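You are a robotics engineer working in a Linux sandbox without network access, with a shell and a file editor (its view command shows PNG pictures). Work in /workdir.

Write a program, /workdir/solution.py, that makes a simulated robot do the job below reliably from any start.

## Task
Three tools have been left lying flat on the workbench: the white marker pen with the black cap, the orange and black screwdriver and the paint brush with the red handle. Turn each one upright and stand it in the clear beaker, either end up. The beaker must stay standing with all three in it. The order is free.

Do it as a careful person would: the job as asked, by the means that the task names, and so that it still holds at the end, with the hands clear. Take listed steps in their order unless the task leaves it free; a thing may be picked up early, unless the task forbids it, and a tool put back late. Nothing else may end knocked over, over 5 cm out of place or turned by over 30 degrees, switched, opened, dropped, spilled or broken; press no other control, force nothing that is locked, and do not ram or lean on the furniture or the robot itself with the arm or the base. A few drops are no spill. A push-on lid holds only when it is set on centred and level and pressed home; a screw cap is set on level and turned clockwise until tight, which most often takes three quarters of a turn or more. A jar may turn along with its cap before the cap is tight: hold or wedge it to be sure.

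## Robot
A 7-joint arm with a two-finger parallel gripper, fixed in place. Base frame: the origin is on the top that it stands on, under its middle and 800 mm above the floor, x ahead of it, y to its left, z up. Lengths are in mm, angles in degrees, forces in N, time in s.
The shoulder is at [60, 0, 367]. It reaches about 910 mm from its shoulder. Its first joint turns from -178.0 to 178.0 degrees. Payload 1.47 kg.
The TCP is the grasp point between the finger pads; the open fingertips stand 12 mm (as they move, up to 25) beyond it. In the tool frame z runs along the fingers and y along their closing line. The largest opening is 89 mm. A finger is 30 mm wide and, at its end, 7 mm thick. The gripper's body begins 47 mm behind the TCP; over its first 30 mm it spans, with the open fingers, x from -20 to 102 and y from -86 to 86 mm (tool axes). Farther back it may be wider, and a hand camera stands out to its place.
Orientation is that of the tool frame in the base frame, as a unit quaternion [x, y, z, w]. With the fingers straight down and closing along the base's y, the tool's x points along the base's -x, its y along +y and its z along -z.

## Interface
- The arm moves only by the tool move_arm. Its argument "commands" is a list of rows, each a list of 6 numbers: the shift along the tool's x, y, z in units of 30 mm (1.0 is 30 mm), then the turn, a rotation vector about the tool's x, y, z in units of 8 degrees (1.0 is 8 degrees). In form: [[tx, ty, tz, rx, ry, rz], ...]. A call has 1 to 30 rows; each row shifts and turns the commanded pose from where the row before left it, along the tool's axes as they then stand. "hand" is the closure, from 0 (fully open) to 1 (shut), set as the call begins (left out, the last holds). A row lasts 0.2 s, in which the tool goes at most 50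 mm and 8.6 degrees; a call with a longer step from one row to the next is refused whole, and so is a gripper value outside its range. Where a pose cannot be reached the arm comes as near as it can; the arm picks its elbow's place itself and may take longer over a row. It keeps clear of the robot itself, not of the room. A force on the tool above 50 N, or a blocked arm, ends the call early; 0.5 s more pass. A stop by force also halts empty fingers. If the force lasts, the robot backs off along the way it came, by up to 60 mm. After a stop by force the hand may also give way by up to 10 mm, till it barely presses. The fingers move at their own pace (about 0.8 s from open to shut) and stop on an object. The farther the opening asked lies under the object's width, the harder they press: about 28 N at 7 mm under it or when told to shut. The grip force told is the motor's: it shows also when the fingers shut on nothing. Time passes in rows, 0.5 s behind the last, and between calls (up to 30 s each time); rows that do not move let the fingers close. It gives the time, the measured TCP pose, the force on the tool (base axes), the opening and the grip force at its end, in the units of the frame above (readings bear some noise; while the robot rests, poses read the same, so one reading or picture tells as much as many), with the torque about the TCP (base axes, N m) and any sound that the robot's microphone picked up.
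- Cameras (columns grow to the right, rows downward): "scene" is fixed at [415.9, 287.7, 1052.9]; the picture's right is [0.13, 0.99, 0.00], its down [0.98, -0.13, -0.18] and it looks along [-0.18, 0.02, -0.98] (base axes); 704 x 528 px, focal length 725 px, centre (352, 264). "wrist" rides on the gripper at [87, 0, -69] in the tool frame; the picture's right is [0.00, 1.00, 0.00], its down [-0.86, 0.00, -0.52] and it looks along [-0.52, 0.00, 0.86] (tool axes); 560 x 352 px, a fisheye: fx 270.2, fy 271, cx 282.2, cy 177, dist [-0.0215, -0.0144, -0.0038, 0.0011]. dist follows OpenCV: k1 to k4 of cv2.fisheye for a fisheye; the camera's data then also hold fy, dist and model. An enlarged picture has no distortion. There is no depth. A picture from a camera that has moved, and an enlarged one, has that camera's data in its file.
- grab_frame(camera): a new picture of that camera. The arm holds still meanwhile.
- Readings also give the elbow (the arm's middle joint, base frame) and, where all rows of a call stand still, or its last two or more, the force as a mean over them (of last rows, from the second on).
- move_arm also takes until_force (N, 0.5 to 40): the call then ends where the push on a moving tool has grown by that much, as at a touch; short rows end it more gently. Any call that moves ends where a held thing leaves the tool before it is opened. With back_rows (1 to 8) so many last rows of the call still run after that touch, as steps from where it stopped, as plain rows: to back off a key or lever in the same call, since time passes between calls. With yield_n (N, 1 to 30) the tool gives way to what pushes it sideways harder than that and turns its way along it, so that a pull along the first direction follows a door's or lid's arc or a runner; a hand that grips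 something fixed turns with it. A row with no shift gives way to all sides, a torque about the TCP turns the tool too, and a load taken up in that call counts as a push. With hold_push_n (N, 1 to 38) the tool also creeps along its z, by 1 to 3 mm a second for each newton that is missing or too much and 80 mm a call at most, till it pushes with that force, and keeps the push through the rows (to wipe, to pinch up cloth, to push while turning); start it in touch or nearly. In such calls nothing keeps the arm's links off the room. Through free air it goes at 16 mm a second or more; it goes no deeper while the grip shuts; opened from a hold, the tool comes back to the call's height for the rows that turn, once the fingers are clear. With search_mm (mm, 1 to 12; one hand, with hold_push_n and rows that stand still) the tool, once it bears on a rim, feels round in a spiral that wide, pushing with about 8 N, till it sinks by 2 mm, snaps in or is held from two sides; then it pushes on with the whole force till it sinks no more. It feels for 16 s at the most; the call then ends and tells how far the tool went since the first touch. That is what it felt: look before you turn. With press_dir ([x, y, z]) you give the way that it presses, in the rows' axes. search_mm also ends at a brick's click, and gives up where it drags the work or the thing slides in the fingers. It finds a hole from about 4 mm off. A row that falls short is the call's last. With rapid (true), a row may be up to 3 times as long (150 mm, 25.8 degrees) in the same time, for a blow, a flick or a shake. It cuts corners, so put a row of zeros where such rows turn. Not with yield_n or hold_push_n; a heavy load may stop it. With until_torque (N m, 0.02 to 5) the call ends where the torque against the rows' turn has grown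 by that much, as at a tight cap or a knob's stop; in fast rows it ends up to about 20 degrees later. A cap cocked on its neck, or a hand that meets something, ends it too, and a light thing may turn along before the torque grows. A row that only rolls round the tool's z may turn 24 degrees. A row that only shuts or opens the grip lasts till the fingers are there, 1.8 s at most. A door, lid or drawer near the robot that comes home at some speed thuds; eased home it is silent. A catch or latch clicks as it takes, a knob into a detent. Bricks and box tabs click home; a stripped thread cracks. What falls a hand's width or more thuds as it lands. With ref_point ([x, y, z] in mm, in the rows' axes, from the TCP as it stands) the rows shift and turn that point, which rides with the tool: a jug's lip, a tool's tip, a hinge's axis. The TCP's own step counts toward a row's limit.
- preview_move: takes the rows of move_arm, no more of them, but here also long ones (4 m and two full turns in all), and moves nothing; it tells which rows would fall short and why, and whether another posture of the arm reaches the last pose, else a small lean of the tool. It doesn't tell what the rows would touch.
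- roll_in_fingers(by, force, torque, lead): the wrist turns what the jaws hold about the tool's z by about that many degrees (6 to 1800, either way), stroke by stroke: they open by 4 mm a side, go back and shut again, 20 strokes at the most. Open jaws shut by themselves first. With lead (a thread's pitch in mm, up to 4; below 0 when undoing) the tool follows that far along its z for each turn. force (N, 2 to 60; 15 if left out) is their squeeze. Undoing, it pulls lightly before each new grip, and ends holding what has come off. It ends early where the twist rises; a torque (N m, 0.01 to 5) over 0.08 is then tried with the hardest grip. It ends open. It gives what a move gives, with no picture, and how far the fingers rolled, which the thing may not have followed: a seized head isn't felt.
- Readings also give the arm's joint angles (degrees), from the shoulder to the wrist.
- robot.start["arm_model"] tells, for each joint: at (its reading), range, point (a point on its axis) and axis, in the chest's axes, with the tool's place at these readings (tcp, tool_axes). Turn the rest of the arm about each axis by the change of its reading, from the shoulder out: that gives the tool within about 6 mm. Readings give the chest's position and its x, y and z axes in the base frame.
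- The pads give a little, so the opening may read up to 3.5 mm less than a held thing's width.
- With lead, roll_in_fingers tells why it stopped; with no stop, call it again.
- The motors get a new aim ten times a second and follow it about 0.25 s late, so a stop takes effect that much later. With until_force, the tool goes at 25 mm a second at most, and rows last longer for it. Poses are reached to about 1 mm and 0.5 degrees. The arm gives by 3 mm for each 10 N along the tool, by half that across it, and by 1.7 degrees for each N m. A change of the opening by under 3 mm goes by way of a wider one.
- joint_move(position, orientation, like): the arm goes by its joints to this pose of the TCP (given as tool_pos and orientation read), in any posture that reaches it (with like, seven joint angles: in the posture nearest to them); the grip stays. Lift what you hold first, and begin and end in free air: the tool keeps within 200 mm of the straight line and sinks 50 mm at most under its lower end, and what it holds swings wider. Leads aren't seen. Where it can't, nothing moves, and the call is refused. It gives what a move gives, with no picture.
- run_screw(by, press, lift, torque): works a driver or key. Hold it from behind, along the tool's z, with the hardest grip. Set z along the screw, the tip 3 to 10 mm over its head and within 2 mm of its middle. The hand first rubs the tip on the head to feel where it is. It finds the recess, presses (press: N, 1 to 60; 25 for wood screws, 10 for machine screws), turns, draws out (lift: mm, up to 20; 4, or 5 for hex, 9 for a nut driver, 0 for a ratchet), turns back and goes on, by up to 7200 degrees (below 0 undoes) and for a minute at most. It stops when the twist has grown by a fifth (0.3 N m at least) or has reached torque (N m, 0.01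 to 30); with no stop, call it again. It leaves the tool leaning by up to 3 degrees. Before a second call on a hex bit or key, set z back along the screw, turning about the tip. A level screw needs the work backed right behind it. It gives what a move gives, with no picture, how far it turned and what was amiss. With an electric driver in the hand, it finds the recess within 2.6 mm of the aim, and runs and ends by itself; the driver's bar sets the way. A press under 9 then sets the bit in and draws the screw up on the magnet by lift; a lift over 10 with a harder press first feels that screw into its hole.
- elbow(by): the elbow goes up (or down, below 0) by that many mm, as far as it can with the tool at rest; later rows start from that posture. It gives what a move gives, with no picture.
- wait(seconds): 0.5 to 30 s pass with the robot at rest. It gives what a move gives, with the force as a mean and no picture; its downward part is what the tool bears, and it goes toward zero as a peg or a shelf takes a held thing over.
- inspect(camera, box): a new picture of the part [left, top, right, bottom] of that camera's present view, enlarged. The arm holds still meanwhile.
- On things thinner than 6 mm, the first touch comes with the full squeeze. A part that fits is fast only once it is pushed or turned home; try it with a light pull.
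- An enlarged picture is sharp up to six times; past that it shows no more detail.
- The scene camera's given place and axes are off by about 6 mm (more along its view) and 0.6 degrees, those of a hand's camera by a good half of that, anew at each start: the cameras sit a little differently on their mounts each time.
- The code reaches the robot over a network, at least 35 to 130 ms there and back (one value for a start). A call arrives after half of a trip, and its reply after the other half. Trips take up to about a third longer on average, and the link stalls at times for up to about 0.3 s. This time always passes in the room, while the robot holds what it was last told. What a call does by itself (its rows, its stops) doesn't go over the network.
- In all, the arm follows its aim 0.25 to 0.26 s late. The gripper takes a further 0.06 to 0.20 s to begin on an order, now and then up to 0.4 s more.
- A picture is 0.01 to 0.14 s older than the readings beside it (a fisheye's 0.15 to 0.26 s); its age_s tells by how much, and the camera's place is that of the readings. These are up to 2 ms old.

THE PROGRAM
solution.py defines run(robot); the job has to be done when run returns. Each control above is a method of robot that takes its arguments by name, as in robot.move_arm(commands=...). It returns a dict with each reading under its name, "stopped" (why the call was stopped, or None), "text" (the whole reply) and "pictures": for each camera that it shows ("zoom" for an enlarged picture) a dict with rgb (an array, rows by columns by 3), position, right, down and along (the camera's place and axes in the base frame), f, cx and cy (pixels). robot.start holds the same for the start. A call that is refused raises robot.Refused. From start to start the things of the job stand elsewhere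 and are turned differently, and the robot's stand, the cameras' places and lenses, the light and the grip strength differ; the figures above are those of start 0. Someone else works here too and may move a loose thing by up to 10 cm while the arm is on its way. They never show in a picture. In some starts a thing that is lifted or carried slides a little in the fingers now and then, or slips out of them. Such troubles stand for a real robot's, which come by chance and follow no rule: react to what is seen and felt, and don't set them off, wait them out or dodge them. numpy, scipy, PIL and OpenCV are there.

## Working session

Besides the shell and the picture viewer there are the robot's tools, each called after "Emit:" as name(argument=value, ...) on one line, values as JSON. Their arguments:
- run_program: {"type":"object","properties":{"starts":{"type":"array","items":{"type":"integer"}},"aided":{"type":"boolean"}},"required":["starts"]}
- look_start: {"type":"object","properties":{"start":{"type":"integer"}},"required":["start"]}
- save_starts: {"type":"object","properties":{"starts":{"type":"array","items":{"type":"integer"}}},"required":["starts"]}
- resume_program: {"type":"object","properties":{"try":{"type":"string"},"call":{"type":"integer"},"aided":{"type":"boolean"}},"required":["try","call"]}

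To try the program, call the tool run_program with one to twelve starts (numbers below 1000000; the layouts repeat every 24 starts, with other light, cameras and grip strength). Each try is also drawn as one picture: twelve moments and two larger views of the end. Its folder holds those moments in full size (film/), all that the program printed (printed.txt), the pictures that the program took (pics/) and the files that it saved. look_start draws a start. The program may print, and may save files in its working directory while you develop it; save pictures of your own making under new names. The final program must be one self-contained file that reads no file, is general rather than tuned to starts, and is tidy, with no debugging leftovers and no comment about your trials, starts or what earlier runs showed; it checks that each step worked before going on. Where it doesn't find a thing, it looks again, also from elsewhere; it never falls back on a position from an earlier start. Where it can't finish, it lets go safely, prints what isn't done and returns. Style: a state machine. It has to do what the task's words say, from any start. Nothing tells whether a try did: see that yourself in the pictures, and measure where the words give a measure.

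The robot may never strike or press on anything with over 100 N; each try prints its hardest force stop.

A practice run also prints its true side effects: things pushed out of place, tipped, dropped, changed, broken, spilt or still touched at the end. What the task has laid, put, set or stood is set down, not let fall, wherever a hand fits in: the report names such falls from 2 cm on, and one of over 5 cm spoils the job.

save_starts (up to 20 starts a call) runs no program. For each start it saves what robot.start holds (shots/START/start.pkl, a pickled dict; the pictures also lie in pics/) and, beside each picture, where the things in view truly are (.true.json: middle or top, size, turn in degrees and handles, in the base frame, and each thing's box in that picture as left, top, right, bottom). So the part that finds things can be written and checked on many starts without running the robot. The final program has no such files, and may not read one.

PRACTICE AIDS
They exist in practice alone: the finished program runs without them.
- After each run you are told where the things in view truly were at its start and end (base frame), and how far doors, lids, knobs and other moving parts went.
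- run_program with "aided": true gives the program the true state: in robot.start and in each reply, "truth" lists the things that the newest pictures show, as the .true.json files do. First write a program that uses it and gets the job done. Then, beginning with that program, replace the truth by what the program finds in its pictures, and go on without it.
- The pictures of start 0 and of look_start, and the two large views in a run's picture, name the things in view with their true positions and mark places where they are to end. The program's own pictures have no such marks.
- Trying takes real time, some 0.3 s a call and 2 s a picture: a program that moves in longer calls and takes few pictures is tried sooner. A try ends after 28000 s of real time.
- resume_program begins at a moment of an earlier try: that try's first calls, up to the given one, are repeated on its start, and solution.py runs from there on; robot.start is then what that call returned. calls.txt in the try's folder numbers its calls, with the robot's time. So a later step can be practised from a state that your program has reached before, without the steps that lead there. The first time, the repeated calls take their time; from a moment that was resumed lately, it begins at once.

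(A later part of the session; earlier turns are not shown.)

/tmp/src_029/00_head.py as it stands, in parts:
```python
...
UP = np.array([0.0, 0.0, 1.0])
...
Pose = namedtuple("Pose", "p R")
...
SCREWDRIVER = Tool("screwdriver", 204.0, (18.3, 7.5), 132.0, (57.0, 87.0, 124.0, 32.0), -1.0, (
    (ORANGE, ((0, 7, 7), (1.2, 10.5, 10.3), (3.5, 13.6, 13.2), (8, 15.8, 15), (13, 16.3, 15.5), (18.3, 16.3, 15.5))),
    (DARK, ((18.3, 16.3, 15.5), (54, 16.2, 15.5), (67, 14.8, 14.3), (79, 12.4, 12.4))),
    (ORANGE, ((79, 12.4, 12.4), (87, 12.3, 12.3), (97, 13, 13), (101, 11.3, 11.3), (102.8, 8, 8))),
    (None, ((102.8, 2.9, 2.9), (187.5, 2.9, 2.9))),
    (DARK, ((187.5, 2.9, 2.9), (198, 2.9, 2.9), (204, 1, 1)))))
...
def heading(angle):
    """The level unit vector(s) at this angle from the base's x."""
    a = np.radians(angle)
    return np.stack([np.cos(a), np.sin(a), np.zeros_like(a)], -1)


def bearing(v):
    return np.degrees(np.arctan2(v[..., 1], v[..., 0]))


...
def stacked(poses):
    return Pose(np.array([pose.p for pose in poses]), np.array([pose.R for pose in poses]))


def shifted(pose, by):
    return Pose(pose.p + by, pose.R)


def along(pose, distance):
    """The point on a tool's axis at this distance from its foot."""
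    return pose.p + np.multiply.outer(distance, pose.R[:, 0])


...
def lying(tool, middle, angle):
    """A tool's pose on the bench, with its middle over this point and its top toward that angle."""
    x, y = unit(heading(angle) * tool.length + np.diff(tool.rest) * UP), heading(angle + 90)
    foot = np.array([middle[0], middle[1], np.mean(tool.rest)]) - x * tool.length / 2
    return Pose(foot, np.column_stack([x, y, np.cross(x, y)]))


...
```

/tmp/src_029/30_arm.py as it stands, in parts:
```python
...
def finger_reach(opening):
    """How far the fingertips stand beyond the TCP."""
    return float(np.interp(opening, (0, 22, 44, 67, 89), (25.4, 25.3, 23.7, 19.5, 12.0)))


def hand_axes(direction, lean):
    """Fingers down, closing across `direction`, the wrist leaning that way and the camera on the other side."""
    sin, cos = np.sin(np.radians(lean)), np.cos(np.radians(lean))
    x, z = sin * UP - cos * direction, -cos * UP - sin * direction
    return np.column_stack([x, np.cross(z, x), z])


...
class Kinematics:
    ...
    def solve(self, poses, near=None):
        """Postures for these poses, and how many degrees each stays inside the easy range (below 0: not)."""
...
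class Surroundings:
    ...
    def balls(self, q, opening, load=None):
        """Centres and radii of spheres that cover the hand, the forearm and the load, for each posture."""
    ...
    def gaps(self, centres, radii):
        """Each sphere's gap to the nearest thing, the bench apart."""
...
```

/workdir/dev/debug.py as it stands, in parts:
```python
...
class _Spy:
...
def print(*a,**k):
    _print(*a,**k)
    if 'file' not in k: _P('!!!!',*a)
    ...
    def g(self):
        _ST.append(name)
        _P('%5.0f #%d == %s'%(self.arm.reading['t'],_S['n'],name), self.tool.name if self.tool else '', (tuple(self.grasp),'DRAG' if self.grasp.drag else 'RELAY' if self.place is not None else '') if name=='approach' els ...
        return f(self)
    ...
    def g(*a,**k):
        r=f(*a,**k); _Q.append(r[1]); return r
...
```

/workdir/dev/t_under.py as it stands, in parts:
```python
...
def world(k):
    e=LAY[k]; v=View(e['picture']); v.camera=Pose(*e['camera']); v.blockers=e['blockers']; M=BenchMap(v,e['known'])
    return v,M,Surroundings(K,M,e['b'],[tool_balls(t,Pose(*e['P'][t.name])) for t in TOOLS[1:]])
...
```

Emit:
run_program(starts=[1300,1304,1306,1344], aided=true)

```text
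start 1300: the program ran to its end; ended at 450 s after 283 calls; force stops 0; side effects: none; picture: runs/030_start1300/film.png
truly, at the start (base frame, mm): marker pen middle [340.0, -424.0, 8.0], turned 135.0 degrees; lab beaker middle [199.0, -324.0, 48.0], turned 74.0 degrees; cross screwdriver middle [152.0, -169.0, 15.0], turned 30.0 degrees; grease brush middle [508.0, -441.0, 8.0], turned -143.0 degrees; housing lid middle [176.0, -459.0, 56.0], turned 138.0 degrees; housing lid middle [103.0, -540.0, 56.0], turned 130.0 degrees; module housing middle [180.0, -463.0, 26.0], turned 138.0 degrees; clip jaw middle [58.0, -396.0, 13.0], turned to -0.0 degrees (shut 0.0, open 20.0); mounting clip middle [64.0, -325.0, 10.0], turned 155.0 degrees; clip jaw middle [51.0, -319.0, 13.0], turned to -0.0 degrees (shut 0.0, open 20.0); mounting clip middle [57.0, -410.0, 10.0], turned 85.0 degrees; marker cap middle [304.0, -462.0, 8.0], turned 135.0 degrees; module housing middle [106.0, -544.0, 26.0], turned 130.0 degrees; mounting clip middle [-18.0, -385.0, 10.0], turned -150.0 degrees; clip jaw middle [-30.0, -392.0, 13.0], turned to -0.0 degrees (shut 0.0, open 20.0); spacer middle [-25.0, -308.0, 8.0], turned 175.0 degrees
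truly, at the end (base frame, mm): marker pen middle [340.0, -424.0, 8.0], turned 135.0 degrees; lab beaker middle [199.0, -324.0, 48.0], turned 74.0 degrees; cross screwdriver middle [187.0, -164.0, 11.0], turned 40.0 degrees; grease brush middle [508.0, -441.0, 8.0], turned -143.0 degrees; housing lid middle [176.0, -459.0, 56.0], turned 138.0 degrees; clip jaw middle [58.0, -396.0, 13.0], turned to -0.0 degrees (shut 0.0, open 20.0); clip jaw middle [51.0, -319.0, 13.0], turned to -0.0 degrees (shut 0.0, open 20.0); clip jaw middle [-30.0, -392.0, 13.0], turned to -0.0 degrees (shut 0.0, open 20.0); mounting clip middle [64.0, -325.0, 10.0], turned 155.0 degrees; mounting clip middle [57.0, -410.0, 10.0], turned 85.0 degrees; mounting clip middle [-18.0, -385.0, 10.0], turned -150.0 degrees; housing lid middle [103.0, -540.0, 56.0], turned 130.0 degrees; spacer middle [-25.0, -308.0, 8.0], turned 175.0 degrees; module housing middle [180.0, -463.0, 26.0], turned 138.0 degrees; spacer middle [-60.0, -223.0, 8.0], turned 135.0 degrees; spacer tray middle [-78.0, -488.0, 7.0], turned 139.0 degrees
truly, parts that move: clip jaw turns from 0 (shut) to 20 (open) degrees: -0 at the start, -0 to -0 on the way, -0 at the end; clip jaw turns from 0 (shut) to 20 (open) degrees: -0 at the start, -0 to -0 on the way, -0 at the end; clip jaw turns from 0 (shut) to 20 (open) degrees: -0 at the start, -0 to -0 on the way, -0 at the end
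PRELUDE balls under 6 [162.6 -72.1] 30
RECOVERED after 2 calls
PRELUDE balls under 6 [148.4 -93.4] 34
RECOVERED after 19 calls
PRELUDE balls under 8 [ 100.6 -108.6] 30
RECOVERED after 21 calls
PRELUDE balls under 7 [134.7 -78.2] 37
RECOVERED after 21 calls
{'survey': 14, 'choose': 5, 'calibrate': 1, 'approach': 12, 'grip': 11, 'lay_down': 4, 'let_go': 11, 'drag': 7} 283 calls

start 1304: the program ran to its end; ended at 576 s after 335 calls; force stops 0; side effects: none; picture: runs/030_start1304/film.png
truly, at the start (base frame, mm): marker pen middle [540.0, -59.0, 8.0], turned -180.0 degrees; lab beaker middle [405.0, -40.0, 48.0], turned 36.0 degrees; cross screwdriver middle [230.0, 40.0, 15.0], turned -86.0 degrees; grease brush middle [633.0, -35.0, 8.0], turned 83.0 degrees; marker cap middle [541.0, -112.0, 8.0], turned -180.0 degrees; housing lid middle [450.0, -200.0, 56.0], turned -177.0 degrees
truly, at the end (base frame, mm): marker pen middle [384.0, -28.0, 79.0], turned -176.0 degrees; lab beaker middle [401.0, -39.0, 48.0], turned 37.0 degrees; cross screwdriver middle [128.0, 5.0, 15.0], turned -89.0 degrees; grease brush middle [415.0, -27.0, 108.0], turned 53.0 degrees; marker cap middle [383.0, -27.0, 26.0], turned -176.0 degrees
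truly, parts that move: clip jaw turns from 0 (shut) to 20 (open) degrees: -0 at the start, -0 to -0 on the way, -0 at the end; clip jaw turns from 0 (shut) to 20 (open) degrees: -0 at the start, -0 to -0 on the way, -0 at the end; clip jaw turns from 0 (shut) to 20 (open) degrees: -0 at the start, -0 to -0 on the way, -0 at the end; parts scale tare button slides from 0 (shut) to 2 (open) mm: -0 at the start, -0 to -0 on the way, -0 at the end; clip jaw turns from 0 (shut) to 20 (open) degrees: -0 at the start, -0 to -0 on the way, -0 at the end
PRELUDE balls under 6 [159.5 -28.2] -89
  cannot bring
PRELUDE balls under 6 [163.5  29.4] -76
The paint brush has slipped out of the fingers.
Not done: the screwdriver is not in the beaker; the hand cannot get at it.
{'survey': 13, 'choose': 12, 'calibrate': 1, 'approach': 6, 'grip': 5, 'carry': 5, 'aim': 5, 'insert': 5, 'release': 5, 'draw_back': 6, 'check': 9, 'take_out': 4, 'withdraw': 4, 'after_drop': 1, 'put_back': 3, 'lay_down': 3, 'let_go': 3, 'start_over': 1, 'finish': 1, 'report': 1} 335 calls

start 1306: the program ran to its end; ended at 694 s after 410 calls; force stops 0; side effects: none; picture: runs/030_start1306/film.png
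truly, at the start (base frame, mm): marker pen middle [459.0, 375.0, 8.0], turned -135.0 degrees; lab beaker middle [333.0, 435.0, 48.0], turned -55.0 degrees; cross screwdriver middle [208.0, 199.0, 15.0], turned -58.0 degrees; grease brush middle [518.0, 525.0, 8.0], turned 158.0 degrees
truly, at the end (base frame, mm): marker pen middle [459.0, 375.0, 8.0], turned -135.0 degrees; lab beaker middle [333.0, 435.0, 48.0], turned -55.0 degrees; cross screwdriver middle [207.0, 237.0, 8.0], turned -56.0 degrees; grease brush middle [518.0, 525.0, 8.0], turned 158.0 degrees
truly, parts that move: parts scale tare button slides from 0 (shut) to 2 (open) mm: -0 at the start, -0 to -0 on the way, -0 at the end; clip jaw turns from 0 (shut) to 20 (open) degrees: -0 at the start, -0 to -0 on the way, -0 at the end; clip jaw turns from 0 (shut) to 20 (open) degrees: -0 at the start, -0 to -0 on the way, -0 at the end; clip jaw turns from 0 (shut) to 20 (open) degrees: -0 at the start, -0 to -0 on the way, -0 at the end; clip jaw turns from 0 (shut) to 20 (open) degrees: -0 at the start, -0 to -0 on the way, -0 at the end
PRELUDE balls under 6 [164.1 128. ] -68
The screwdriver has slipped out of the fingers.
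The screwdriver has slipped out of the fingers.
The screwdriver has slipped out of the fingers.
RECOVERED after 21 calls
PRELUDE balls under 6 [153.9 127.7] -67
RECOVERED after 19 calls
PRELUDE balls under 6 [162.  155.7] -53
The screwdriver has slipped out of the fingers.
The screwdriver has slipped out of the fingers.
RECOVERED after 40 calls
PRELUDE balls under 7 [146.3 124.6] -57
RECOVERED after 21 calls
{'survey': 21, 'choose': 7, 'calibrate': 1, 'approach': 19, 'grip': 19, 'lay_down': 4, 'let_go': 14, 'drag': 11, 'after_drop': 5, 'after_block': 5} 410 calls

start 1344: the program ran to its end; ended at 461 s after 274 calls; force stops 0; side effects: none; picture: runs/030_start1344/film.png
truly, at the start (base frame, mm): marker pen middle [459.0, 375.0, 8.0], turned -135.0 degrees; lab beaker middle [295.0, 404.0, 48.0], turned 62.0 degrees; cross screwdriver middle [187.0, 233.0, 15.0], turned -83.0 degrees; grease brush middle [459.0, 531.0, 8.0], turned -42.0 degrees
truly, at the end (base frame, mm): marker pen middle [459.0, 375.0, 8.0], turned -135.0 degrees; lab beaker middle [295.0, 404.0, 48.0], turned 62.0 degrees; cross screwdriver middle [215.0, 211.0, 15.0], turned -77.0 degrees; grease brush middle [459.0, 531.0, 8.0], turned -42.0 degrees
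truly, parts that move: clip jaw turns from 0 (shut) to 20 (open) degrees: -0 at the start, -0 to -0 on the way, -0 at the end; clip jaw turns from 0 (shut) to 20 (open) degrees: -0 at the start, -0 to -0 on the way, -0 at the end; parts scale tare button slides from 0 (shut) to 2 (open) mm: -0 at the start, -0 to -0 on the way, -0 at the end; clip jaw turns from 0 (shut) to 20 (open) degrees: -0 at the start, -0 to -0 on the way, -0 at the end
PRELUDE balls under 7 [132.9 193.3] -74
RECOVERED after 19 calls
PRELUDE balls under 7 [106.9 224.1] -89
RECOVERED after 19 calls
PRELUDE balls under 8 [109.5 206.3] -83
RECOVERED after 19 calls
PRELUDE balls under 8 [125.6 204.6] -82
RECOVERED after 19 calls
{'survey': 14, 'choose': 5, 'calibrate': 1, 'approach': 12, 'grip': 12, 'lay_down': 4, 'let_go': 12, 'drag': 8} 274 calls
```

```bash
cd /workdir; cat runs/030_start1304/trace.txt | cut -c1-200 | head -150
```

```text
    0 #0 == survey  
      beaker [401.9 -28.8] q 0.68/5 last 0.18 err [-4.7 10. ]
      lying screwdriver (array([218.7, 152.7]), -86) q 0.85/4 last 0.85 err [-3.8  9.1 -2.3] tilt -3.0 (true 0)
      lying marker pen (array([ 535.5, -123.8]), 90) q 0.72/72 last 0.15 err [-4.1 10.7  0.3] tilt 0.0 (true 0)
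      lying paint brush (array([ 614.5, -136.4]), 84) q 0.97/4 last 0.04 err [-5.8 11.9  0.5] tilt 0.0 (true 0)
    4 #2 == choose  
    4 #2 == calibrate  
      beaker [405.5 -40.6] q 0.97/6 last 0.97 err [-1.1 -1.8]
      beaker [409.6 -38.2] q 0.77/6 last 0.77 err [2.9 0.6]
      beaker [405.8 -35.7] q 0.97/6 last 0.97 err [-0.8  3.1]
      calibrated [405.6 -38.2   0. ] (array([-0.2,  0.4,  1.4]), [-0.55, 0.07, 0.13]) err [-1.   0.7]
      beaker [401.8 -28.8] q 0.68/6 last 0.68 err [-4.8 10. ]
   31 #14 == survey  
      beaker [405.6 -38.2] q 0.68/6 last 0.68 err [-1.   0.7]
      lying screwdriver (array([222.4, 143.3]), -86) q 0.90/1 last 0.90 err [-0.2 -0.3 -2.8] tilt -3.0 (true 0)
      lying marker pen (array([ 539.6, -133.2]), 91) q 0.71/1 last 0.71 err [-1.6  1.3  0.3] tilt 0.0 (true 0)
      lying paint brush (array([ 618.2, -145.7]), 84) q 0.99/1 last 0.99 err [-2.   2.6  0.5] tilt 0.0 (true 0)
      no plan for [162.4  -2.3  12.9] -85.90468140582963
      no plan for [161.6  -4.8  12.9] -90.45971872050612
      no plan for [161.   25.   12.9] -89.03356821179679
      no plan for [156.4  46.   12.9] -84.7634107006533
      no plan for [159.   52.7  12.9] -83.60739989053529
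      no plan for [157.1  25.9  12.9] -82.87463910378953
      no plan for [161.6  -8.3  12.9] -82.87417673729945
      no plan for [159.8  41.2  12.9] -86.64849689931826
      no plan for [151.4  52.6  12.9] -88.6876086690211
      no plan for [160.9  61.3  12.9] -91.50593199704724
      no plan for [160.9  42.1  12.9] -88.89518003535576
      no plan for [152.1  60.1  12.9] -82.09882826217817
      no plan for [153.5  36.1  12.9] -87.55043408479801
      no plan for [153.1  46.4  12.9] -83.87143400466543
      no plan for [159.9  45.6  12.9] -83.31356671014576
      no plan for [155.3  31.5  12.9] -90.44771017288343
      no plan for [153.4  18.4  12.9] -93.51936769171873
      no plan for [162.9  18.3  12.9] -80.96004372485605
      no plan for [156.   49.6  12.9] -88.23587982980466
      no plan for [158.2  31.1  12.9] -90.04328199221939
      no plan for [161.   43.1  12.9] -81.11822681145692
      no plan for [158.4  22.9  12.9] -90.46324574564005
      no plan for [161.7  54.   12.9] -85.8296576538819
      no plan for [155.7  59.7  12.9] -89.10210869585248
      no plan for [161.4  46.6  12.9] -77.06966582403311
      no plan for [156.2  45.8  12.9] -81.97998431701116
      no plan for [152.4   7.   12.9] -93.74635016977058
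      no plan for [154.   44.8  12.9] -78.33746057978058
      no plan for [152.9  55.8  12.9] -76.70668988559815
      no plan for [160.    2.9  12.9] -86.00391967561978
      no plan for [159.3  18.4  12.9] -90.49086133481644
      no plan for [153.3  35.6  12.9] -94.79042648950133
      no plan for [156.9  -0.1  12.9] -89.88836267011654
      no plan for [160.8   8.1  12.9] -80.89901658911937
      no plan for [162.8  29.5  12.9] -77.09766091192645
      no plan for [160.1  -5.5  12.9] -86.58997291304145
      no plan for [158.4  34.6  12.9] -84.03619094439532
      no plan for [160.9   9.1  12.9] -89.07887202640386
      no plan for [157.3  58.   12.9] -81.98985211248969
      no plan for [156.2  46.9  12.9] -85.23603553373955
      no plan for [159.2  15.6  12.9] -87.05138335120691
      no plan for [161.3  61.3  12.9] -80.2107702554794
      no plan for [154.7  42.8  12.9] -93.89765432799807
      no plan for [154.2  41.5  12.9] -81.73245576995741
      no plan for [157.7  31.2  12.9] -91.73148553588483
      no plan for [162.2  53.3  12.9] -86.37984997891539
      no plan for [159.3  51.5  12.9] -92.91453555415424
      no plan for [153.5  33.5  12.9] -91.11332489026479
      no plan for [158.8  52.8  12.9] -86.98864213808946
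      no plan for [162.5  53.9  12.9] -85.07211001520336
      no plan for [156.6  38.9  12.9] -79.63802160881144
      no plan for [157.   26.1  12.9] -80.49829896079267
      no plan for [155.8  41.2  12.9] -95.36383637012288
      no plan for [151.9  45.4  12.9] -80.18775142587623
      no plan for [155.   50.   12.9] -77.84860841984715
      no plan for [153.4  44.9  12.9] -90.06281193578931
      no plan for [155.6  20.8  12.9] -86.73597539734105
      no plan for [158.1  -3.   12.9] -89.63846023982877
      no plan for [159.  -10.8  12.9] -90.15779788438306
      no plan for [155.9  58.2  12.9] -87.22855828610265
      no plan for [152.9  36.4  12.9] -88.49830462708667
      no plan for [162.9  36.   12.9] -81.0963578797029
      no plan for [153.4  34.2  12.9] -91.7187496509056
      no plan for [155.    0.8  12.9] -94.10819720420933
      no plan for [155.1  34.2  12.9] -81.96211287392643
      no plan for [159.2  62.1  12.9] -81.24236121009443
      no plan for [162.7  -5.   12.9] -82.24402133850117
      no plan for [151.   54.4  12.9] -88.70948064563888
      no plan for [155.5  53.2  12.9] -77.18537855221669
      no plan for [159.3   1.3  12.9] -89.66376818461161
      no plan for [159.5  21.4  12.9] -89.8202839003176
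      no plan for [161.1  42.4  12.9] -84.021730636001
      no plan for [160.2  58.7  12.9] -81.12706263019442
      no plan for [154.3  49.   12.9] -81.93476842799693
      no plan for [150.7  56.8  12.9] -86.94645082118959
      no plan for [155.5   3.9  12.9] -94.04077384899664
      no plan for [154.1  53.3  12.9] -84.2556141969844
      no plan for [153.6  52.8  12.9] -94.35608055252365
      no plan for [155.4  21.2  12.9] -92.570571363259
      no plan for [161.6 -10.7  12.9] -88.7555293989748
      no plan for [159.   -2.7  12.9] -85.77348148699402
      no plan for [155.3   6.4  12.9] -90.24935737495653
      no plan for [158.2  35.8  12.9] -89.11223808792715
      no plan for [153.8  26.3  12.9] -84.71803495653447
      no plan for [147.   63.   12.9] -93.88509522724719
      no plan for [154.   -6.6  12.9] -94.19777411814252
      no plan for [157.1 -12.1  12.9] -88.43159834898559
      no plan for [156.1  39.2  12.9] -93.38684757228216
      no plan for [156.9  37.8  12.9] -91.70634792219717
      no plan for [157.7  -1.2  12.9] -89.63085226049773
      no plan for [163.   38.   12.9] -80.31576074487883
      no plan for [161.   52.4  12.9] -88.92183093500314
      no plan for [161.5  14.8  12.9] -85.80859921976106
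      no plan for [157.4   0.6  12.9] -93.18132798587494
      no plan for [159.1  56.1  12.9] -76.86859945200868
      no plan for [159.7  60.2  12.9] -87.8082424042162
      no plan for [158.4  52.6  12.9] -79.38277042511046
      no plan for [156.9  39.8  12.9] -91.64039347421685
      no plan for [155.4  54.2  12.9] -79.12313908826162
      no plan for [163.2  41.2  12.9] -77.96656678003828
      no plan for [156.7  39.6  12.9] -88.79988171661154
      no plan for [156.7  20.2  12.9] -93.43920396462948
      no plan for [159.5  29.9  12.9] -76.3774632930106
      no plan for [149.2  62.4  12.9] -79.45642464870069
      no plan for [159.4  24.6  12.9] -82.34615058798659
      no plan for [160.9  43.2  12.9] -80.80805306793042
      no plan for [160.3  45.4  12.9] -78.2146775822083
      no plan for [157.8 -20.4  12.9] -91.51818267272284
      no plan for [157.8  61.6  12.9] -94.78944161378116
      no plan for [162.8  59.6  12.9] -81.87839031251586
      no plan for [158.3  46.7  12.9] -91.69174195281401
      no plan for [159.8   6.8  12.9] -89.7099223171417
      no plan for [162.2  38.1  12.9] -85.99965214508138
      no plan for [154.5  27.5  12.9] -91.62327549759394
      no plan for [160.7  27.4  12.9] -83.28431501860345
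      no plan for [153.5  35.7  12.9] -87.51173577098847
      no plan for [158.7  24.9  12.9] -92.60868906138529
      no plan for [154.4  60.7  12.9] -77.01818674931113
      no plan for [156.8  60.5  12.9] -82.4282528315602
      no plan for [154.1  41.   12.9] -93.5079801213639
      no plan for [162.6   4.3  12.9] -83.39373194856466
      no plan for [161.5  29.3  12.9] -75.9767797574943
      no plan for [155.2  48.4  12.9] -92.40297769772737
      no plan for [156.5  42.   12.9] -84.48112438543154
      no plan for [154.5  48.8  12.9] -82.62552533999732
      no plan for [155.1  32.1  12.9] -90.92995683199605
      no plan for [152.   52.5  12.9] -85.76991659102417
      no plan for [159.3  15.1  12.9] -87.39366808000942
      no plan for [156.3  55.   12.9] -91.56649407860978
      no plan for [154.5  37.7  12.9] -83.81435462099715
      no plan for [158.6  20.1  12.9] -82.82596424044347
      no plan for [157.9  63.   12.9] -79.19086957646977
      no plan for [150.4  58.2  12.9] -93.66443290112372
```

View /workdir/runs/030_start1304/film.png

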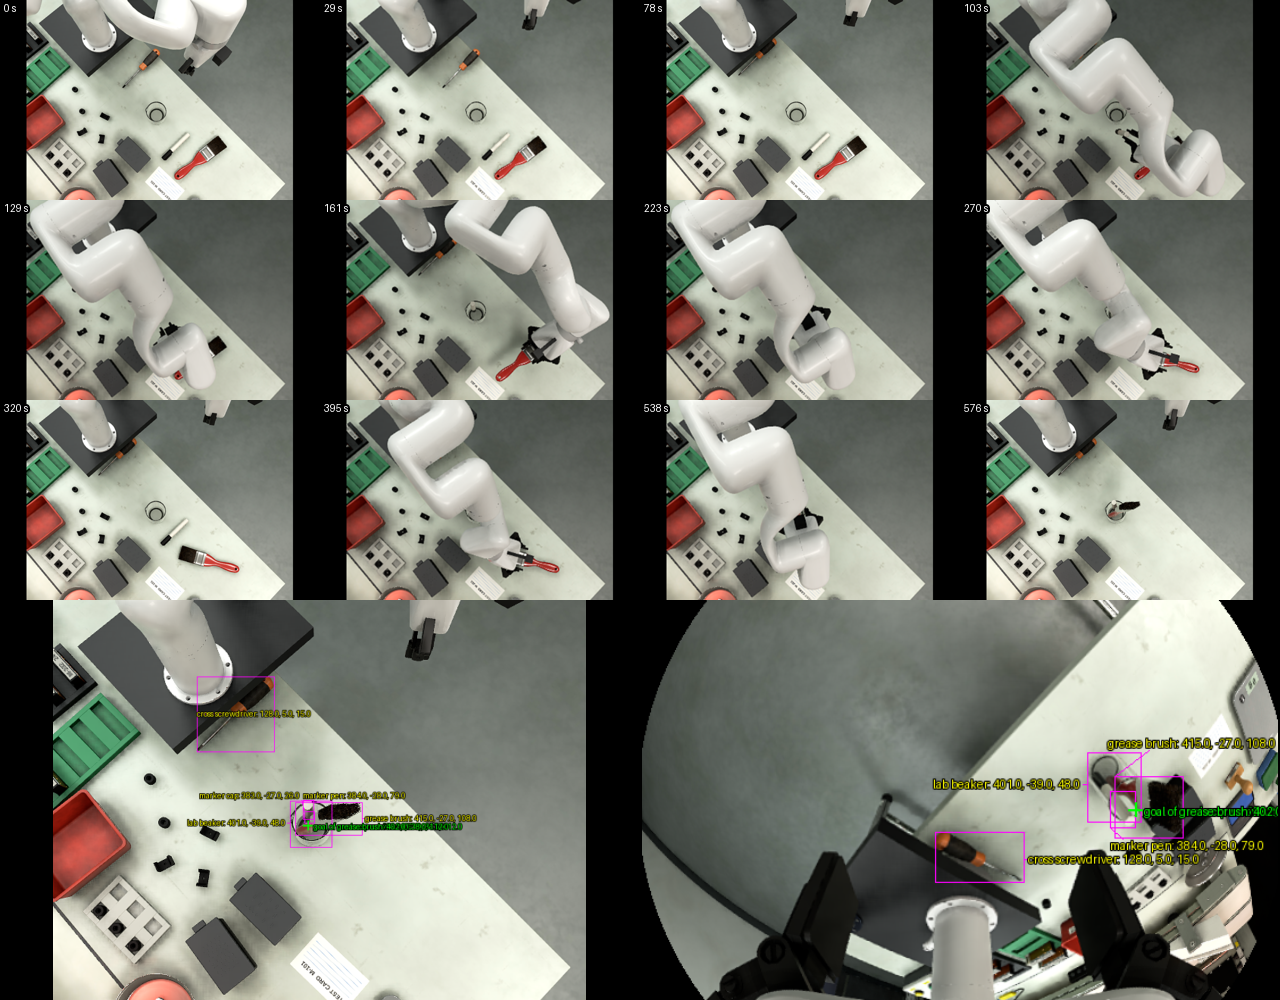

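```bash
cd /workdir; grep -v "no plan for" runs/030_start1304/trace.txt | cut -c1-190 | sed -n '18,140p'; grep -c "no plan for" runs/030_start1304/trace.txt
```

```text
   32 #16 == approach screwdriver ((57.0, 38, -14, True, 0, False), 'RELAY')
      lying screwdriver (array([222. , 143.7]), -86) q 0.87/1 last 0.87 err [-0.7  0.1 -2.8] tilt -3.0 (true 0)
      lying screwdriver (array([126., 109.]), -88) q 0.88/9 last 0.12 err [ 2.4  0.2 -2.1] tilt -3.0 (true 22)
   74 #24 == survey screwdriver 
      beaker [405.6 -38.2] q 0.68/6 last 0.68 err [-1.   0.6]
      lying screwdriver (array([125.8, 107.8]), -87) q 0.79/1 last 0.79 err [ 3.6 -0.9 -2.2] tilt -3.0 (true 22)
      lying marker pen (array([ 539.6, -133.2]), 91) q 0.70/1 last 0.70 err [-1.6  1.3  0.3] tilt 0.0 (true 0)
      lying paint brush (array([ 618.2, -145.7]), 84) q 0.99/1 last 0.99 err [-2.   2.6  0.5] tilt 0.0 (true 0)
   78 #26 == choose screwdriver 
   78 #26 == approach marker pen ((118.0, 42, 0, False, 0, False), '')
      lying marker pen (array([ 539.8, -133.9]), 90) q 0.88/1 last 0.88 err [-0.5  0.6  0.3] tilt 0.0 (true 0)
      lying marker pen (array([ 540.1, -133.6]), 90) q 0.85/1 last 0.85 err [-0.1  0.9  0.3] tilt 0.0 (true 0)
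   90 #33 == grip marker pen 
      held q 0.78 foot moved [-0.4  0.6 -1. ] turn [ 0.  -0.5 -0.5] err [ 0.6  0.8 -0.2] tilt 0.4 (true 0)
   97 #41 == carry marker pen 
      plan marker pen side 15 room 22.2
      route: top 180 inland 125 turn 155.0
      held q 0.84 foot moved [  0.4  -1.6 -34.8] turn [  0.1 -16.9   0.6] err [1.2 0.9 0.9] tilt 73.8 (true 75)
      beaker [405.1 -38.1] q 0.77/6 last 0.77 err [-1.5  0.7]
      plan marker pen side -15 room 22.2
  104 #44 == aim marker pen line [-0.1 -0.1 -0.1  0.2] rest [-22.1   5.9 -22.1   5.9]
      held q 0.78 foot moved [  0.6  -1.7 -34.4] turn [  0.  -17.    0.5] err [1.9 0.2 1.7] tilt 89.4 (true 89)
      beaker [406.  -37.5] q 0.81/6 last 0.80 err [-0.6  1.3]
  111 #50 == insert marker pen 
      held q 0.74 foot moved [  0.5  -1.4 -33. ] turn [  0.  -16.3   0.6] err [2.3 0.1 1.9] tilt 89.1 (true 89)
      beaker [405.9 -38.2] q 0.73/6 last 0.72 err [-0.7  0.6]
  120 #54 == release marker pen 
      [stop] #56 move_arm stopped in row 10: the force on the tool changed by as much  F [-0.5, -0.2, 0.9] z 140.3 w 16.8
  125 #56 == draw_back marker pen 
  129 #59 == survey marker pen 
      beaker [402.4 -37.5] q 0.63/6 last 0.63 err [-0.2  0.3]
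      lying screwdriver (array([125.8, 107.8]), -87) q 0.79/1 last 0.79 err [ 3.6 -0.9 -2.2] tilt -3.0 (true 22)
      lying paint brush (array([ 618.2, -145.7]), 84) q 0.99/1 last 0.99 err [-2.   2.6  0.5] tilt 0.0 (true 0)
  134 #62 == check marker pen 
      beaker [402.4 -37.7] q 0.75/6 last 0.75 err [-0.2  0.1]
      beaker [402.4 -37.5] q 0.77/6 last 0.77 err [-0.2  0.3]
      standing marker pen q 0.76 foot [-18.8   5.2   4.6] mouth [-19.1   4.6] was [-21.6   6.1] [-21.5   5.8] err [-0.6  1.1  1.1] tilt 89.6 (true 90)
  144 #69 == choose screwdriver 
      plan screwdriver side 345 room 5.3
      plan paint brush side 345 room 11.4
  144 #69 == approach paint brush ((147.0, 42, 0, False, 0, False), '')
      lying paint brush (array([ 620. , -147.5]), 84) q 0.95/1 last 0.95 err [-0.7  0.9  0.5] tilt 0.0 (true 0)
      lying paint brush (array([ 620.1, -147.2]), 83) q 0.68/1 last 0.68 err [0.  1.1 0.5] tilt 0.0 (true 0)
  156 #76 == grip paint brush 
      held q 0.99 foot moved [-0.2 -0.2 -0.2] turn [ 0.  -0.1  0.3] err [-0.1  1.3 -0.1] tilt 0.3 (true 0)
  162 #82 == carry paint brush 
      plan paint brush side 345 room 11.4
      route: top 263 inland 120 turn 130.0
      held q 1.00 foot moved [-0.8 -1.3 -8.3] turn [ 0.  -3.3  0.1] err [0.6 0.5 0.4] tilt 86.9 (true 92)
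      beaker [402.1 -36.8] q 0.78/6 last 0.78 err [-0.5  1. ]
      plan paint brush side 345 room 11.4
  169 #85 == aim paint brush line [ 8.  -2.2  8.  -2.1] rest [ 8.  -2.2  8.  -2.1]
      held q 1.00 foot moved [-4.9 -1.4 -9.1] turn [ 0.  -3.6  0.2] err [0.3 1.3 0.5] tilt 89.8 (true 89)
      beaker [402.4 -36.6] q 0.78/6 last 0.78 err [-0.2  1.2]
  175 #91 == insert paint brush 
      held q 1.00 foot moved [-5.2 -1.2 -9. ] turn [ 0.  -3.5  0.1] err [1.  1.  0.6] tilt 89.7 (true 89)
      beaker [402.6 -37.3] q 0.76/6 last 0.76 err [-0.   0.5]
  184 #95 == release paint brush 
      [stop] #97 move_arm stopped in row 13: the force on the tool changed by as much  F [-0.1, 0.2, 0.3] z 158.7 w 50.9
  189 #97 == draw_back paint brush 
  193 #100 == survey paint brush 
      beaker [400.3 -36.7] q 0.43/6 last 0.43 err [-2.3  1.1]
      lying screwdriver (array([125.7, 107.9]), -87) q 0.79/1 last 0.79 err [ 3.6 -0.8 -2.2] tilt -3.0 (true 22)
  199 #103 == check paint brush 
      beaker [402.6 -38.3] q 0.82/6 last 0.80 err [ 0.  -0.5]
      beaker [402.8 -37.5] q 0.88/6 last 0.87 err [0.2 0.3]
      standing paint brush q 0.88 foot [ 6.1 -2.5  0.5] mouth [ 7.3 -3.4] was [ 7.6 -3.4] [ 7.7 -2.7] err [-0.7  0.6  0.5] tilt 89.1 (true 90)
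      standing marker pen q 0.55 foot [-14.2  -1.5   6.7] mouth [-12.1  -3.2] was [-18.8   5.2] [-19.1   4.6] err [ 6.3 -6.8  3.2] tilt 88.3 (true 90)
  209 #110 == choose screwdriver 
      plan screwdriver side 135 room -5.6
  209 #110 == take_out screwdriver 
      held q 1.00 foot moved [-3.1 -0.2  1. ] turn [-0.   0.4 -0.3] err [0.4 0.6 0.6] tilt 89.4 (true 90)
  219 #117 == withdraw paint brush 
      [stop] #118 move_arm stopped in row 10: the held thing left the tool; the commanded pose is now the measured one F [0.5, -0.6, 0.7] z 213.7 w 0.0
!!!! The paint brush has slipped out of the fingers.
  221 #118 == after_drop paint brush 
  223 #119 == draw_back paint brush 
  226 #122 == survey paint brush 
      beaker [400.  -36.1] q 0.46/6 last 0.45 err [-2.6  1.7]
      lying screwdriver (array([125.8, 107.8]), -87) q 0.79/1 last 0.79 err [ 3.6 -0.9 -2.2] tilt -3.0 (true 22)
      lying paint brush None q 0.21/4 last 0.20 
  229 #124 == check paint brush 
      beaker [402.1 -37.8] q 0.64/6 last 0.64 err [-0.5 -0. ]
      beaker [402.2 -37.2] q 0.77/6 last 0.77 err [-0.4  0.6]
      standing paint brush q 0.94 foot [ 22.5 -12.3   2.5] mouth [-4.2  2.8] was [0. 0.] [0. 0.] err [-0.1  1.2  0.5] tilt 71.4 (true 70)
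      standing marker pen q 0.45 foot [-10.7  14.4   5.1] mouth [ 15.  -20.7] was [-14.2  -1.5] [-12.1  -3.2] err [ 23.2 -20.   -4.1] tilt 63.8 (true 69)
  240 #130 == choose screwdriver 
      plan screwdriver side 270 room -8.4
  240 #130 == take_out screwdriver 
      held q 0.91 foot moved [-2.1 -0.2  1.5] turn [-0.   0.6 -0.1] err [0.2 0.6 0.7] tilt 70.9 (true 70)
  250 #137 == withdraw paint brush 
  257 #139 == put_back paint brush 
  257 #139 == lay_down paint brush 
      route: top 224 inland 134 turn 149.0
      [stop] #143 move_arm stopped in row 5: the force on the tool changed by as much a F [-1.0, -0.2, 1.2] z 29.6 w 50.9
  267 #143 == let_go paint brush 
  270 #146 == survey paint brush 
      beaker [402.8 -38. ] q 0.55/6 last 0.55 err [0.2 0.8]
      lying screwdriver (array([125.8, 107.7]), -87) q 0.82/1 last 0.82 err [ 3.6 -0.9 -2.2] tilt -3.0 (true 22)
      lying paint brush (array([756.3,  43.2]), -150) q 0.97/1 last 0.97 err [-3.2  1.7  0.5] tilt 0.0 (true 0)
  275 #149 == check paint brush 
      beaker [402.4 -37.6] q 0.68/6 last 0.68 err [-0.2  1.2]
      beaker [402.8 -37.8] q 0.80/6 last 0.80 err [0.2 1. ]
      standing marker pen q 0.64 foot [9.9 7.  5.7] mouth [-21.1   9.1] was [-10.7  14.4] [ 15.  -20.7] err [-0.7  0.9 -0.1] tilt 70.5 (true 69)
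  286 #156 == choose screwdriver 
      plan screwdriver side 300 room -1.9
  286 #156 == take_out screwdriver 
      held q 0.81 foot moved [2.8 1.2 5.1] turn [-0.   2.5 -0.8] err [1.1 0.8 0.8] tilt 68.7 (true 69)
  295 #163 == withdraw marker pen 
  301 #165 == put_back marker pen 
  301 #165 == lay_down marker pen 
      route: top 230 inland 162 turn 147.0
      [stop] #169 move_arm stopped in row 5: the force on the tool changed by as much a F [0.0, 0.3, 1.3] z 31.0 w 16.5
  311 #169 == let_go marker pen 
  315 #172 == survey marker pen 
      beaker [402.4 -37.6] q 0.69/6 last 0.69 err [-0.2  0.2]
      lying screwdriver (array([125.8, 107.8]), -87) q 0.79/1 last 0.79 err [ 3.6 -0.8 -2.2] tilt -3.0 (true 22)
      lying marker pen (array([ 498.6, -100.1]), 91) q 0.81/1 last 0.81 err [-0.9  1.3 -0.7] tilt 0.0 (true 0)
      lying paint brush (array([756.3,  43.2]), -150) q 0.97/1 last 0.97 err [-3.2  1.7  0.5] tilt 0.0 (true 0)
  320 #174 == choose screwdriver 
  320 #174 == approach marker pen ((118.0, 42, 0, False, 0, False), '')
      lying marker pen (array([ 498.3, -100.3]), 90) q 1.00/1 last 1.00 err [ 0.1  1.2 -0.7] tilt 0.0 (true 0)
      lying marker pen (array([ 498.5, -100.4]), 90) q 0.97/1 last 0.97 err [ 0.2  1.1 -0.7] tilt 0.0 (true 0)
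148
```

```bash
cd /workdir; cat dev/t_under.py; cat dev/common.py
```

```text
# usage: t_under.py N seed   : screwdriver displaced by 50..100 mm in each layout
exec(open('/workdir/dev/common.py').read())
LAY=pickle.load(open('dev/layouts.pkl','rb')); K=Kinematics(pickle.load(open('shots/0/start.pkl','rb')))
def world(k):
    e=LAY[k]; v=View(e['picture']); v.camera=Pose(*e['camera']); v.blockers=e['blockers']; M=BenchMap(v,e['known'])
    return v,M,Surroundings(K,M,e['b'],[tool_balls(t,Pose(*e['P'][t.name])) for t in TOOLS[1:]])
def samples(k,M,N,seed):
    rng=np.random.default_rng(seed*100+k); e=LAY[k]; p0=Pose(*e['P']['screwdriver']); tool=SCREWDRIVER; n=0
    for _ in range(N*30):
        if n>=N: break
        pose=lying(tool,along(p0,102)+rng.uniform(50,100)*heading(rng.uniform(0,360)),bearing(p0.R[:,0])+rng.uniform(-10,10)); c,r=tool_balls(tool,pose)
        if (np.linalg.norm((c-e['b'])[:,:2],axis=1)-r-33).min()<0 or (M.look_up(M.to_clutter,c)-r).min()<0: continue
        if M.look_up(M.inland,c[3])<8 and from_plate(c[3],2)>15: continue
        if off_bench(k,c[4])or off_bench(k,c[3]): continue
        n+=1; yield pose
def off_bench(k,c):
    e=LAY[k]; m=Pose(*e['P']['marker pen']); n=heading(bearing(m.R[:,0])+0)   # the marker points at the bench's front edge
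    return (c-along(m,67))@n>EDGE
EDGE=1e9
if __name__=='__main__':
    tot=Counter(); ims=[]; N=int(sys.argv[1]); bad=[]
    for k in (range(24) if len(sys.argv)<4 else range(int(sys.argv[3]),24,2)):
        v,M,S=world(k); im=bgr(v).copy(); c0=Counter(); tool=SCREWDRIVER
        for pose in samples(k,M,N,int(sys.argv[2])):
            if from_plate(tool_balls(tool,pose)[0],2).min()>70: c0['far']+=1; continue
            u=under_plate(tool,pose); plan=plan_picking(tool,pose,S,[])
            if plan:
                D=descent(tool,pose,plan[0]); line=[Pose(a.p*(1-t)+b.p*t,a.R) for a,b in zip(D,D[1:]) for t in (0,.25,.5,.75,1)]
                q,m=K.solve(stacked(line)); c,r=S.balls(q,open_width(tool,plan[0])); r=r.copy(); r[[14,15,21,22]]=12; g=(from_plate(c)-r).min()
            res='none' if not plan else 'safe' if g>7 else 'likely' if g>1 else 'doubt'
            c0['under' if u else 'near',res]+=1
            if res in('none','doubt'): draw_tool(im,v,tool,pose,(0,0,255) if res=='none' else (0,255,255)); bad.append((k,tuple(pose),res))
        tot+=c0; ims.append(im); print(k,dict(c0),flush=True)
    print(sorted(tot.items(),key=str)); tag=sys.argv[3] if len(sys.argv)>3 else ''; sheet(ims,4,f'dev/t{tag}.png',0.6); pickle.dump(bad,open(f'dev/bad{tag}.pkl','wb'))
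import sys,glob,pickle,json,time,os
for f in sorted(glob.glob('/workdir/src/*.py')): exec(compile(open(f).read(),f,'exec'))
np.set_printoptions(linewidth=200,suppress=True,precision=2)
TN={'screwdriver':'cross screwdriver','marker pen':'marker pen','paint brush':'grease brush'}
def true_lying(tool,T):
    t=[a for a in T if a['name']==TN[tool.name]]
    if not t: return None
    t=t[0]; c=np.array(t['centre'],float)
    if tool is MARKER: return lying(tool,c+7.7*heading(t['yaw']+90.),t['yaw']-90.)
    return lying(tool,c,float(t['yaw']))
def draw_tool(im,view,tool,pose,col=(0,255,0)):
    P,N,C=outline(tool,pose,view.camera.p)
    for q in view.project(pose.p+P@pose.R.T):
        if np.abs(q).max()<3000: cv2.circle(im,(int(round(q[0]*8)),int(round(q[1]*8))),8,col,-1,cv2.LINE_AA,3)
def draw_pts(im,view,P,col=(0,255,0)):
    for q in view.project(P):
        if np.abs(q).max()<3000: cv2.circle(im,(int(round(q[0]*8)),int(round(q[1]*8))),8,col,-1,cv2.LINE_AA,3)
def bgr(view): return np.ascontiguousarray(view.picture['rgb'][:,:,::-1])
def load_pic(f):
    d=json.load(open(f[:-4]+'.json')); d['rgb']=cv2.imread(f)[:,:,::-1]
    return d
def sheet(ims,n,out,sc=1):
    ims=[cv2.resize(i,None,fx=sc,fy=sc,interpolation=cv2.INTER_AREA) for i in ims]
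    H=max(i.shape[0] for i in ims);W=max(i.shape[1] for i in ims)
    o=np.zeros((H*((len(ims)+n-1)//n),W*n,3),np.uint8)
    for k,i in enumerate(ims): o[k//n*H:k//n*H+i.shape[0],k%n*W:k%n*W+i.shape[1]]=i
    cv2.imwrite(out,o)
TOOL={t.name:t for t in TOOLS}
def load_log(run,kind=None):
    out=[]; fs=[j[:-5]+'.png' for j in sorted(glob.glob(f'{run}/pics/*.json')) if '/000_' not in j and 'true' not in j and '_wrist' not in j]
    calls=[int(l.split()[0]) for l in open(f'{run}/calls.txt') if l.split()[-1] in ('inspect','grab_frame')]
    assert len(calls)==len(fs),(len(calls),len(fs)); idx=dict(zip(calls,fs))
    for e in pickle.load(open(f'{run}/log.pkl','rb')):
        if kind and e['kind']!=kind: continue
        vs=[]
        for d in e['views']:
            f=idx[d['picture']['n']]
            p=dict(d['picture']); p['rgb']=cv2.imread(f)[:,:,::-1]; v=View(p); v.camera=Pose(*d['camera']); v.blockers=d.get('blockers',[]); v.file=f; vs.append(v)
        e['views']=vs; e['run']=run; out.append(e)
    return out
def true_of(view,name): return next((a for a in view.picture.get('truth') or [] if a['name']==name),None)
def label(im,t): cv2.putText(im,t,(3,14),cv2.FONT_HERSHEY_SIMPLEX,.45,(0,255,255),1,cv2.LINE_AA); return im
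```

```bash
cd /workdir; cat > dev/t_rake.py <<'EOF'
exec(open('/workdir/dev/t_under.py').read().split("if __name__")[0])
print(pickle.load(open('shots/0/start.pkl','rb'))['arm_model'])
v,M,S=world(8); tool=SCREWDRIVER
pose=lying(tool,(129,6),-88)
for at in (184,160):
  for side in (50,70,90,110,130):
    for lean in (40,50,60,70):
        out=heading(bearing(pose.R[:,0])+side); R=hand_axes(out,lean)
        corner=along(pose,at)*[1,1,0]-13*out+2*UP
        hand=Pose(corner-R@[-15,0,finger_reach(0)],R)
        plan=[shifted(hand,80*out+50*UP),shifted(hand,40*out+20*UP),shifted(hand,20*UP),hand,shifted(hand,35*out),shifted(hand,70*out)]
        q,m=K.solve(stacked(plan)); c,r=S.balls(q,0); g=S.gaps(c,r)
        print(at,side,lean,'margin',m.min().round(),'gap',g.min(1).round(),'ball',np.unravel_index(g.argmin(),g.shape)[1],'q',q[3].round())
EOF
python dev/t_rake.py
```

```text
{'at': [70.0, 6.02, 5.98, 102.36, -0.66, 71.65, -103.84], 'range': [[-175.0, 175.0], [-116.0, 118.0], [-175.0, 175.0], [-3.0, 181.0], [-175.0, 175.0], [-95.0, 178.0], [-175.0, 175.0]], 'point': [[60.0, 0.0, 0.0], [60.0, 0.0, 0.0], [70.5, 28.9, 291.4], [83.1, 79.6, 285.9], [167.6, 418.7, 251.7], [167.6, 418.7, 251.7], [185.7, 492.5, 154.7]], 'axis': [[0.0, 0.0, 1.0], [-0.9397, 0.342, 0.0], [0.0359, 0.0986, 0.9945], [-0.9701, 0.2427, 0.0109], [0.227, 0.9216, -0.3147], [-0.971, 0.2392, 0.0], [0.0, 0.0001, -1.0]], 'slides': [False, False, False, False, False, False, False], 'tcp': [185.7, 492.5, 4.9], 'tool_axes': [[-1.0, -0.0001, 0.0], [-0.0001, 1.0, 0.0001], [0.0, 0.0001, -1.0]]}
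184 50 40 margin -10.0 gap [ 28.   1. -23. -24.  -1.  22.] ball 16 q [ -43.   22.    0.  164.   -6.   33. -179.]
184 50 50 margin -10.0 gap [ 31.  12. -20. -16.  11.   7.] ball 18 q [ -42.   30.    0.  155.   -4.   45. -180.]
184 50 60 margin -10.0 gap [ 33.  10. -14.  -1.  -5. -14.] ball 18 q [ -41.   39.    0.  145.   -3.   57. -180.]
184 50 70 margin -10.0 gap [ 14. -16.  -5. -24. -30. -35.] ball 4 q [ -41.   48.    0.  135.   -3.   68. -180.]
184 70 40 margin -10.0 gap [ 38.  16. -20. -17.  12.  26.] ball 18 q [ -35.   22.    0.  165.  -20.   33. -176.]
184 70 50 margin -10.0 gap [ 41.  24. -11.  -2.  21.  13.] ball 18 q [ -31.   30.    0.  156.  -14.   45. -178.]
184 70 60 margin -10.0 gap [32. 25. -2. 10. 17. -2.] ball 17 q [ -29.   38.    0.  146.  -11.   56. -179.]
184 70 70 margin -10.0 gap [ 18.  10.   9.   4.  -3. -12.] ball 6 q [ -27.   47.    0.  136.  -10.   67. -179.]
184 90 40 margin -10.0 gap [ 41.  15. -12.  -9.  12.  27.] ball 12 q [ -27.   22.    0.  166.  -35.   33. -172.]
184 90 50 margin -10.0 gap [45. 25. -5.  4. 22. 17.] ball 12 q [ -20.   30.    0.  158.  -25.   43. -176.]
184 90 60 margin -10.0 gap [ 22.  12.   4.  10.  -3. -14.] ball 5 q [ -16.   38.    0.  149.  -20.   54. -177.]
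184 90 70 margin -10.0 gap [ -9. -27. -17. -36. -38. -48.] ball 6 q [ -14.   47.    0.  139.  -17.   64. -178.]
184 110 40 margin -8.0 gap [ 35.  12. -20. -14.   9.  25.] ball 11 q [ -19.   22.    0.  168.  -51.   33. -168.]
184 110 50 margin -9.0 gap [ 40.  22. -15.  -3.  21.  30.] ball 11 q [  -9.   29.    0.  161.  -37.   42. -172.]
184 110 60 margin -10.0 gap [32. 23. -6.  4. 12. -0.] ball 11 q [  -4.   38.    0.  152.  -29.   51. -175.]
184 110 70 margin -10.0 gap [  5.  -7.  -2. -13. -18. -17.] ball 7 q [  -0.   46.    0.  143.  -24.   62. -176.]
184 130 40 margin -6.0 gap [ 21. -11. -23. -24.  -9.  13.] ball 9 q [ -11.   22.    0.  170.  -67.   34. -162.]
184 130 50 margin -8.0 gap [ 27.  -3. -21. -20.   1.  22.] ball 9 q [   1.   29.    0.  164.  -50.   41. -167.]
184 130 60 margin -9.0 gap [ 31.   4. -16. -16.   8.  32.] ball 11 q [   9.   38.    0.  156.  -39.   49. -170.]
184 130 70 margin -9.0 gap [ 34.  13. -12. -12.  14.  40.] ball 11 q [  14.   46.    0.  147.  -31.   58. -173.]
160 50 40 margin -10.0 gap [ 27.  -7. -24. -24.  -7.  19.] ball 0 q [-37.  22.   0. 167.   1.  31. 180.]
160 50 50 margin -10.0 gap [ 30.   1. -20. -17.   4.  13.] ball 18 q [-37.  30.   0. 158.   1.  43. 180.]
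160 50 60 margin -10.0 gap [ 33.   9. -15.  -6.   5. -11.] ball 18 q [-37.  38.   0. 148.   1.  54. 180.]
160 50 70 margin -10.0 gap [ 14.  -6.  -5. -15. -26. -36.] ball 4 q [-37.  47.   0. 138.   1.  65. 180.]
160 70 40 margin -10.0 gap [ 37.   1. -24. -24.  -4.  25.] ball 0 q [ -28.   22.    0.  167.  -13.   31. -177.]
160 70 50 margin -10.0 gap [ 41.  23. -14. -14.  20.  33.] ball 0 q [ -26.   29.    0.  158.   -9.   43. -179.]
160 70 60 margin -10.0 gap [45. 25. -6. -6. 27. 19.] ball 14 q [ -24.   38.    0.  148.   -7.   54. -179.]
160 70 70 margin -10.0 gap [25. 16. -2. -2.  4. -3.] ball 7 q [ -23.   47.    0.  138.   -6.   65. -179.]
160 90 40 margin -10.0 gap [ 35.  -0. -24. -24.  -4.  26.] ball 0 q [ -20.   22.    0.  168.  -27.   31. -173.]
160 90 50 margin -10.0 gap [ 44.  20. -13. -13.  16.  14.] ball 0 q [ -14.   29.    0.  159.  -18.   42. -176.]
160 90 60 margin -10.0 gap [ 21.   9.  -4.  -4.  -7. -19.] ball 5 q [ -11.   38.    0.  150.  -14.   53. -178.]
160 90 70 margin -10.0 gap [ -9. -29. -18. -38. -45. -48.] ball 6 q [  -9.   47.    0.  140.  -12.   63. -179.]
160 110 40 margin -9.0 gap [ 26.  -3. -20. -20.  -6.  18.] ball 11 q [ -11.   22.    0.  169.  -43.   31. -168.]
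160 110 50 margin -9.0 gap [ 39.  14. -16. -11.  10.  37.] ball 11 q [  -2.   29.    0.  161.  -29.   41. -173.]
160 110 60 margin -10.0 gap [43. 22. -6. -0. 19. 16.] ball 11 q [   2.   38.    0.  152.  -22.   51. -176.]
160 110 70 margin -10.0 gap [20. 11.  2.  2.  4.  6.] ball 14 q [   5.   46.    0.  143.  -18.   61. -177.]
160 130 40 margin -6.0 gap [ 13. -12. -23. -24. -10.   8.] ball 9 q [  -2.   22.    0.  171.  -58.   32. -162.]
160 130 50 margin -8.0 gap [ 26.  -4. -22. -20.   0.  22.] ball 9 q [   9.   29.    0.  164.  -41.   39. -169.]
160 130 60 margin -9.0 gap [ 30.   3. -19. -19.  11.  31.] ball 11 q [  16.   38.    0.  156.  -31.   48. -172.]
160 130 70 margin -9.0 gap [ 34.  12. -13. -13.  15.  35.] ball 11 q [  20.   46.    0.  146.  -25.   58. -174.]
```

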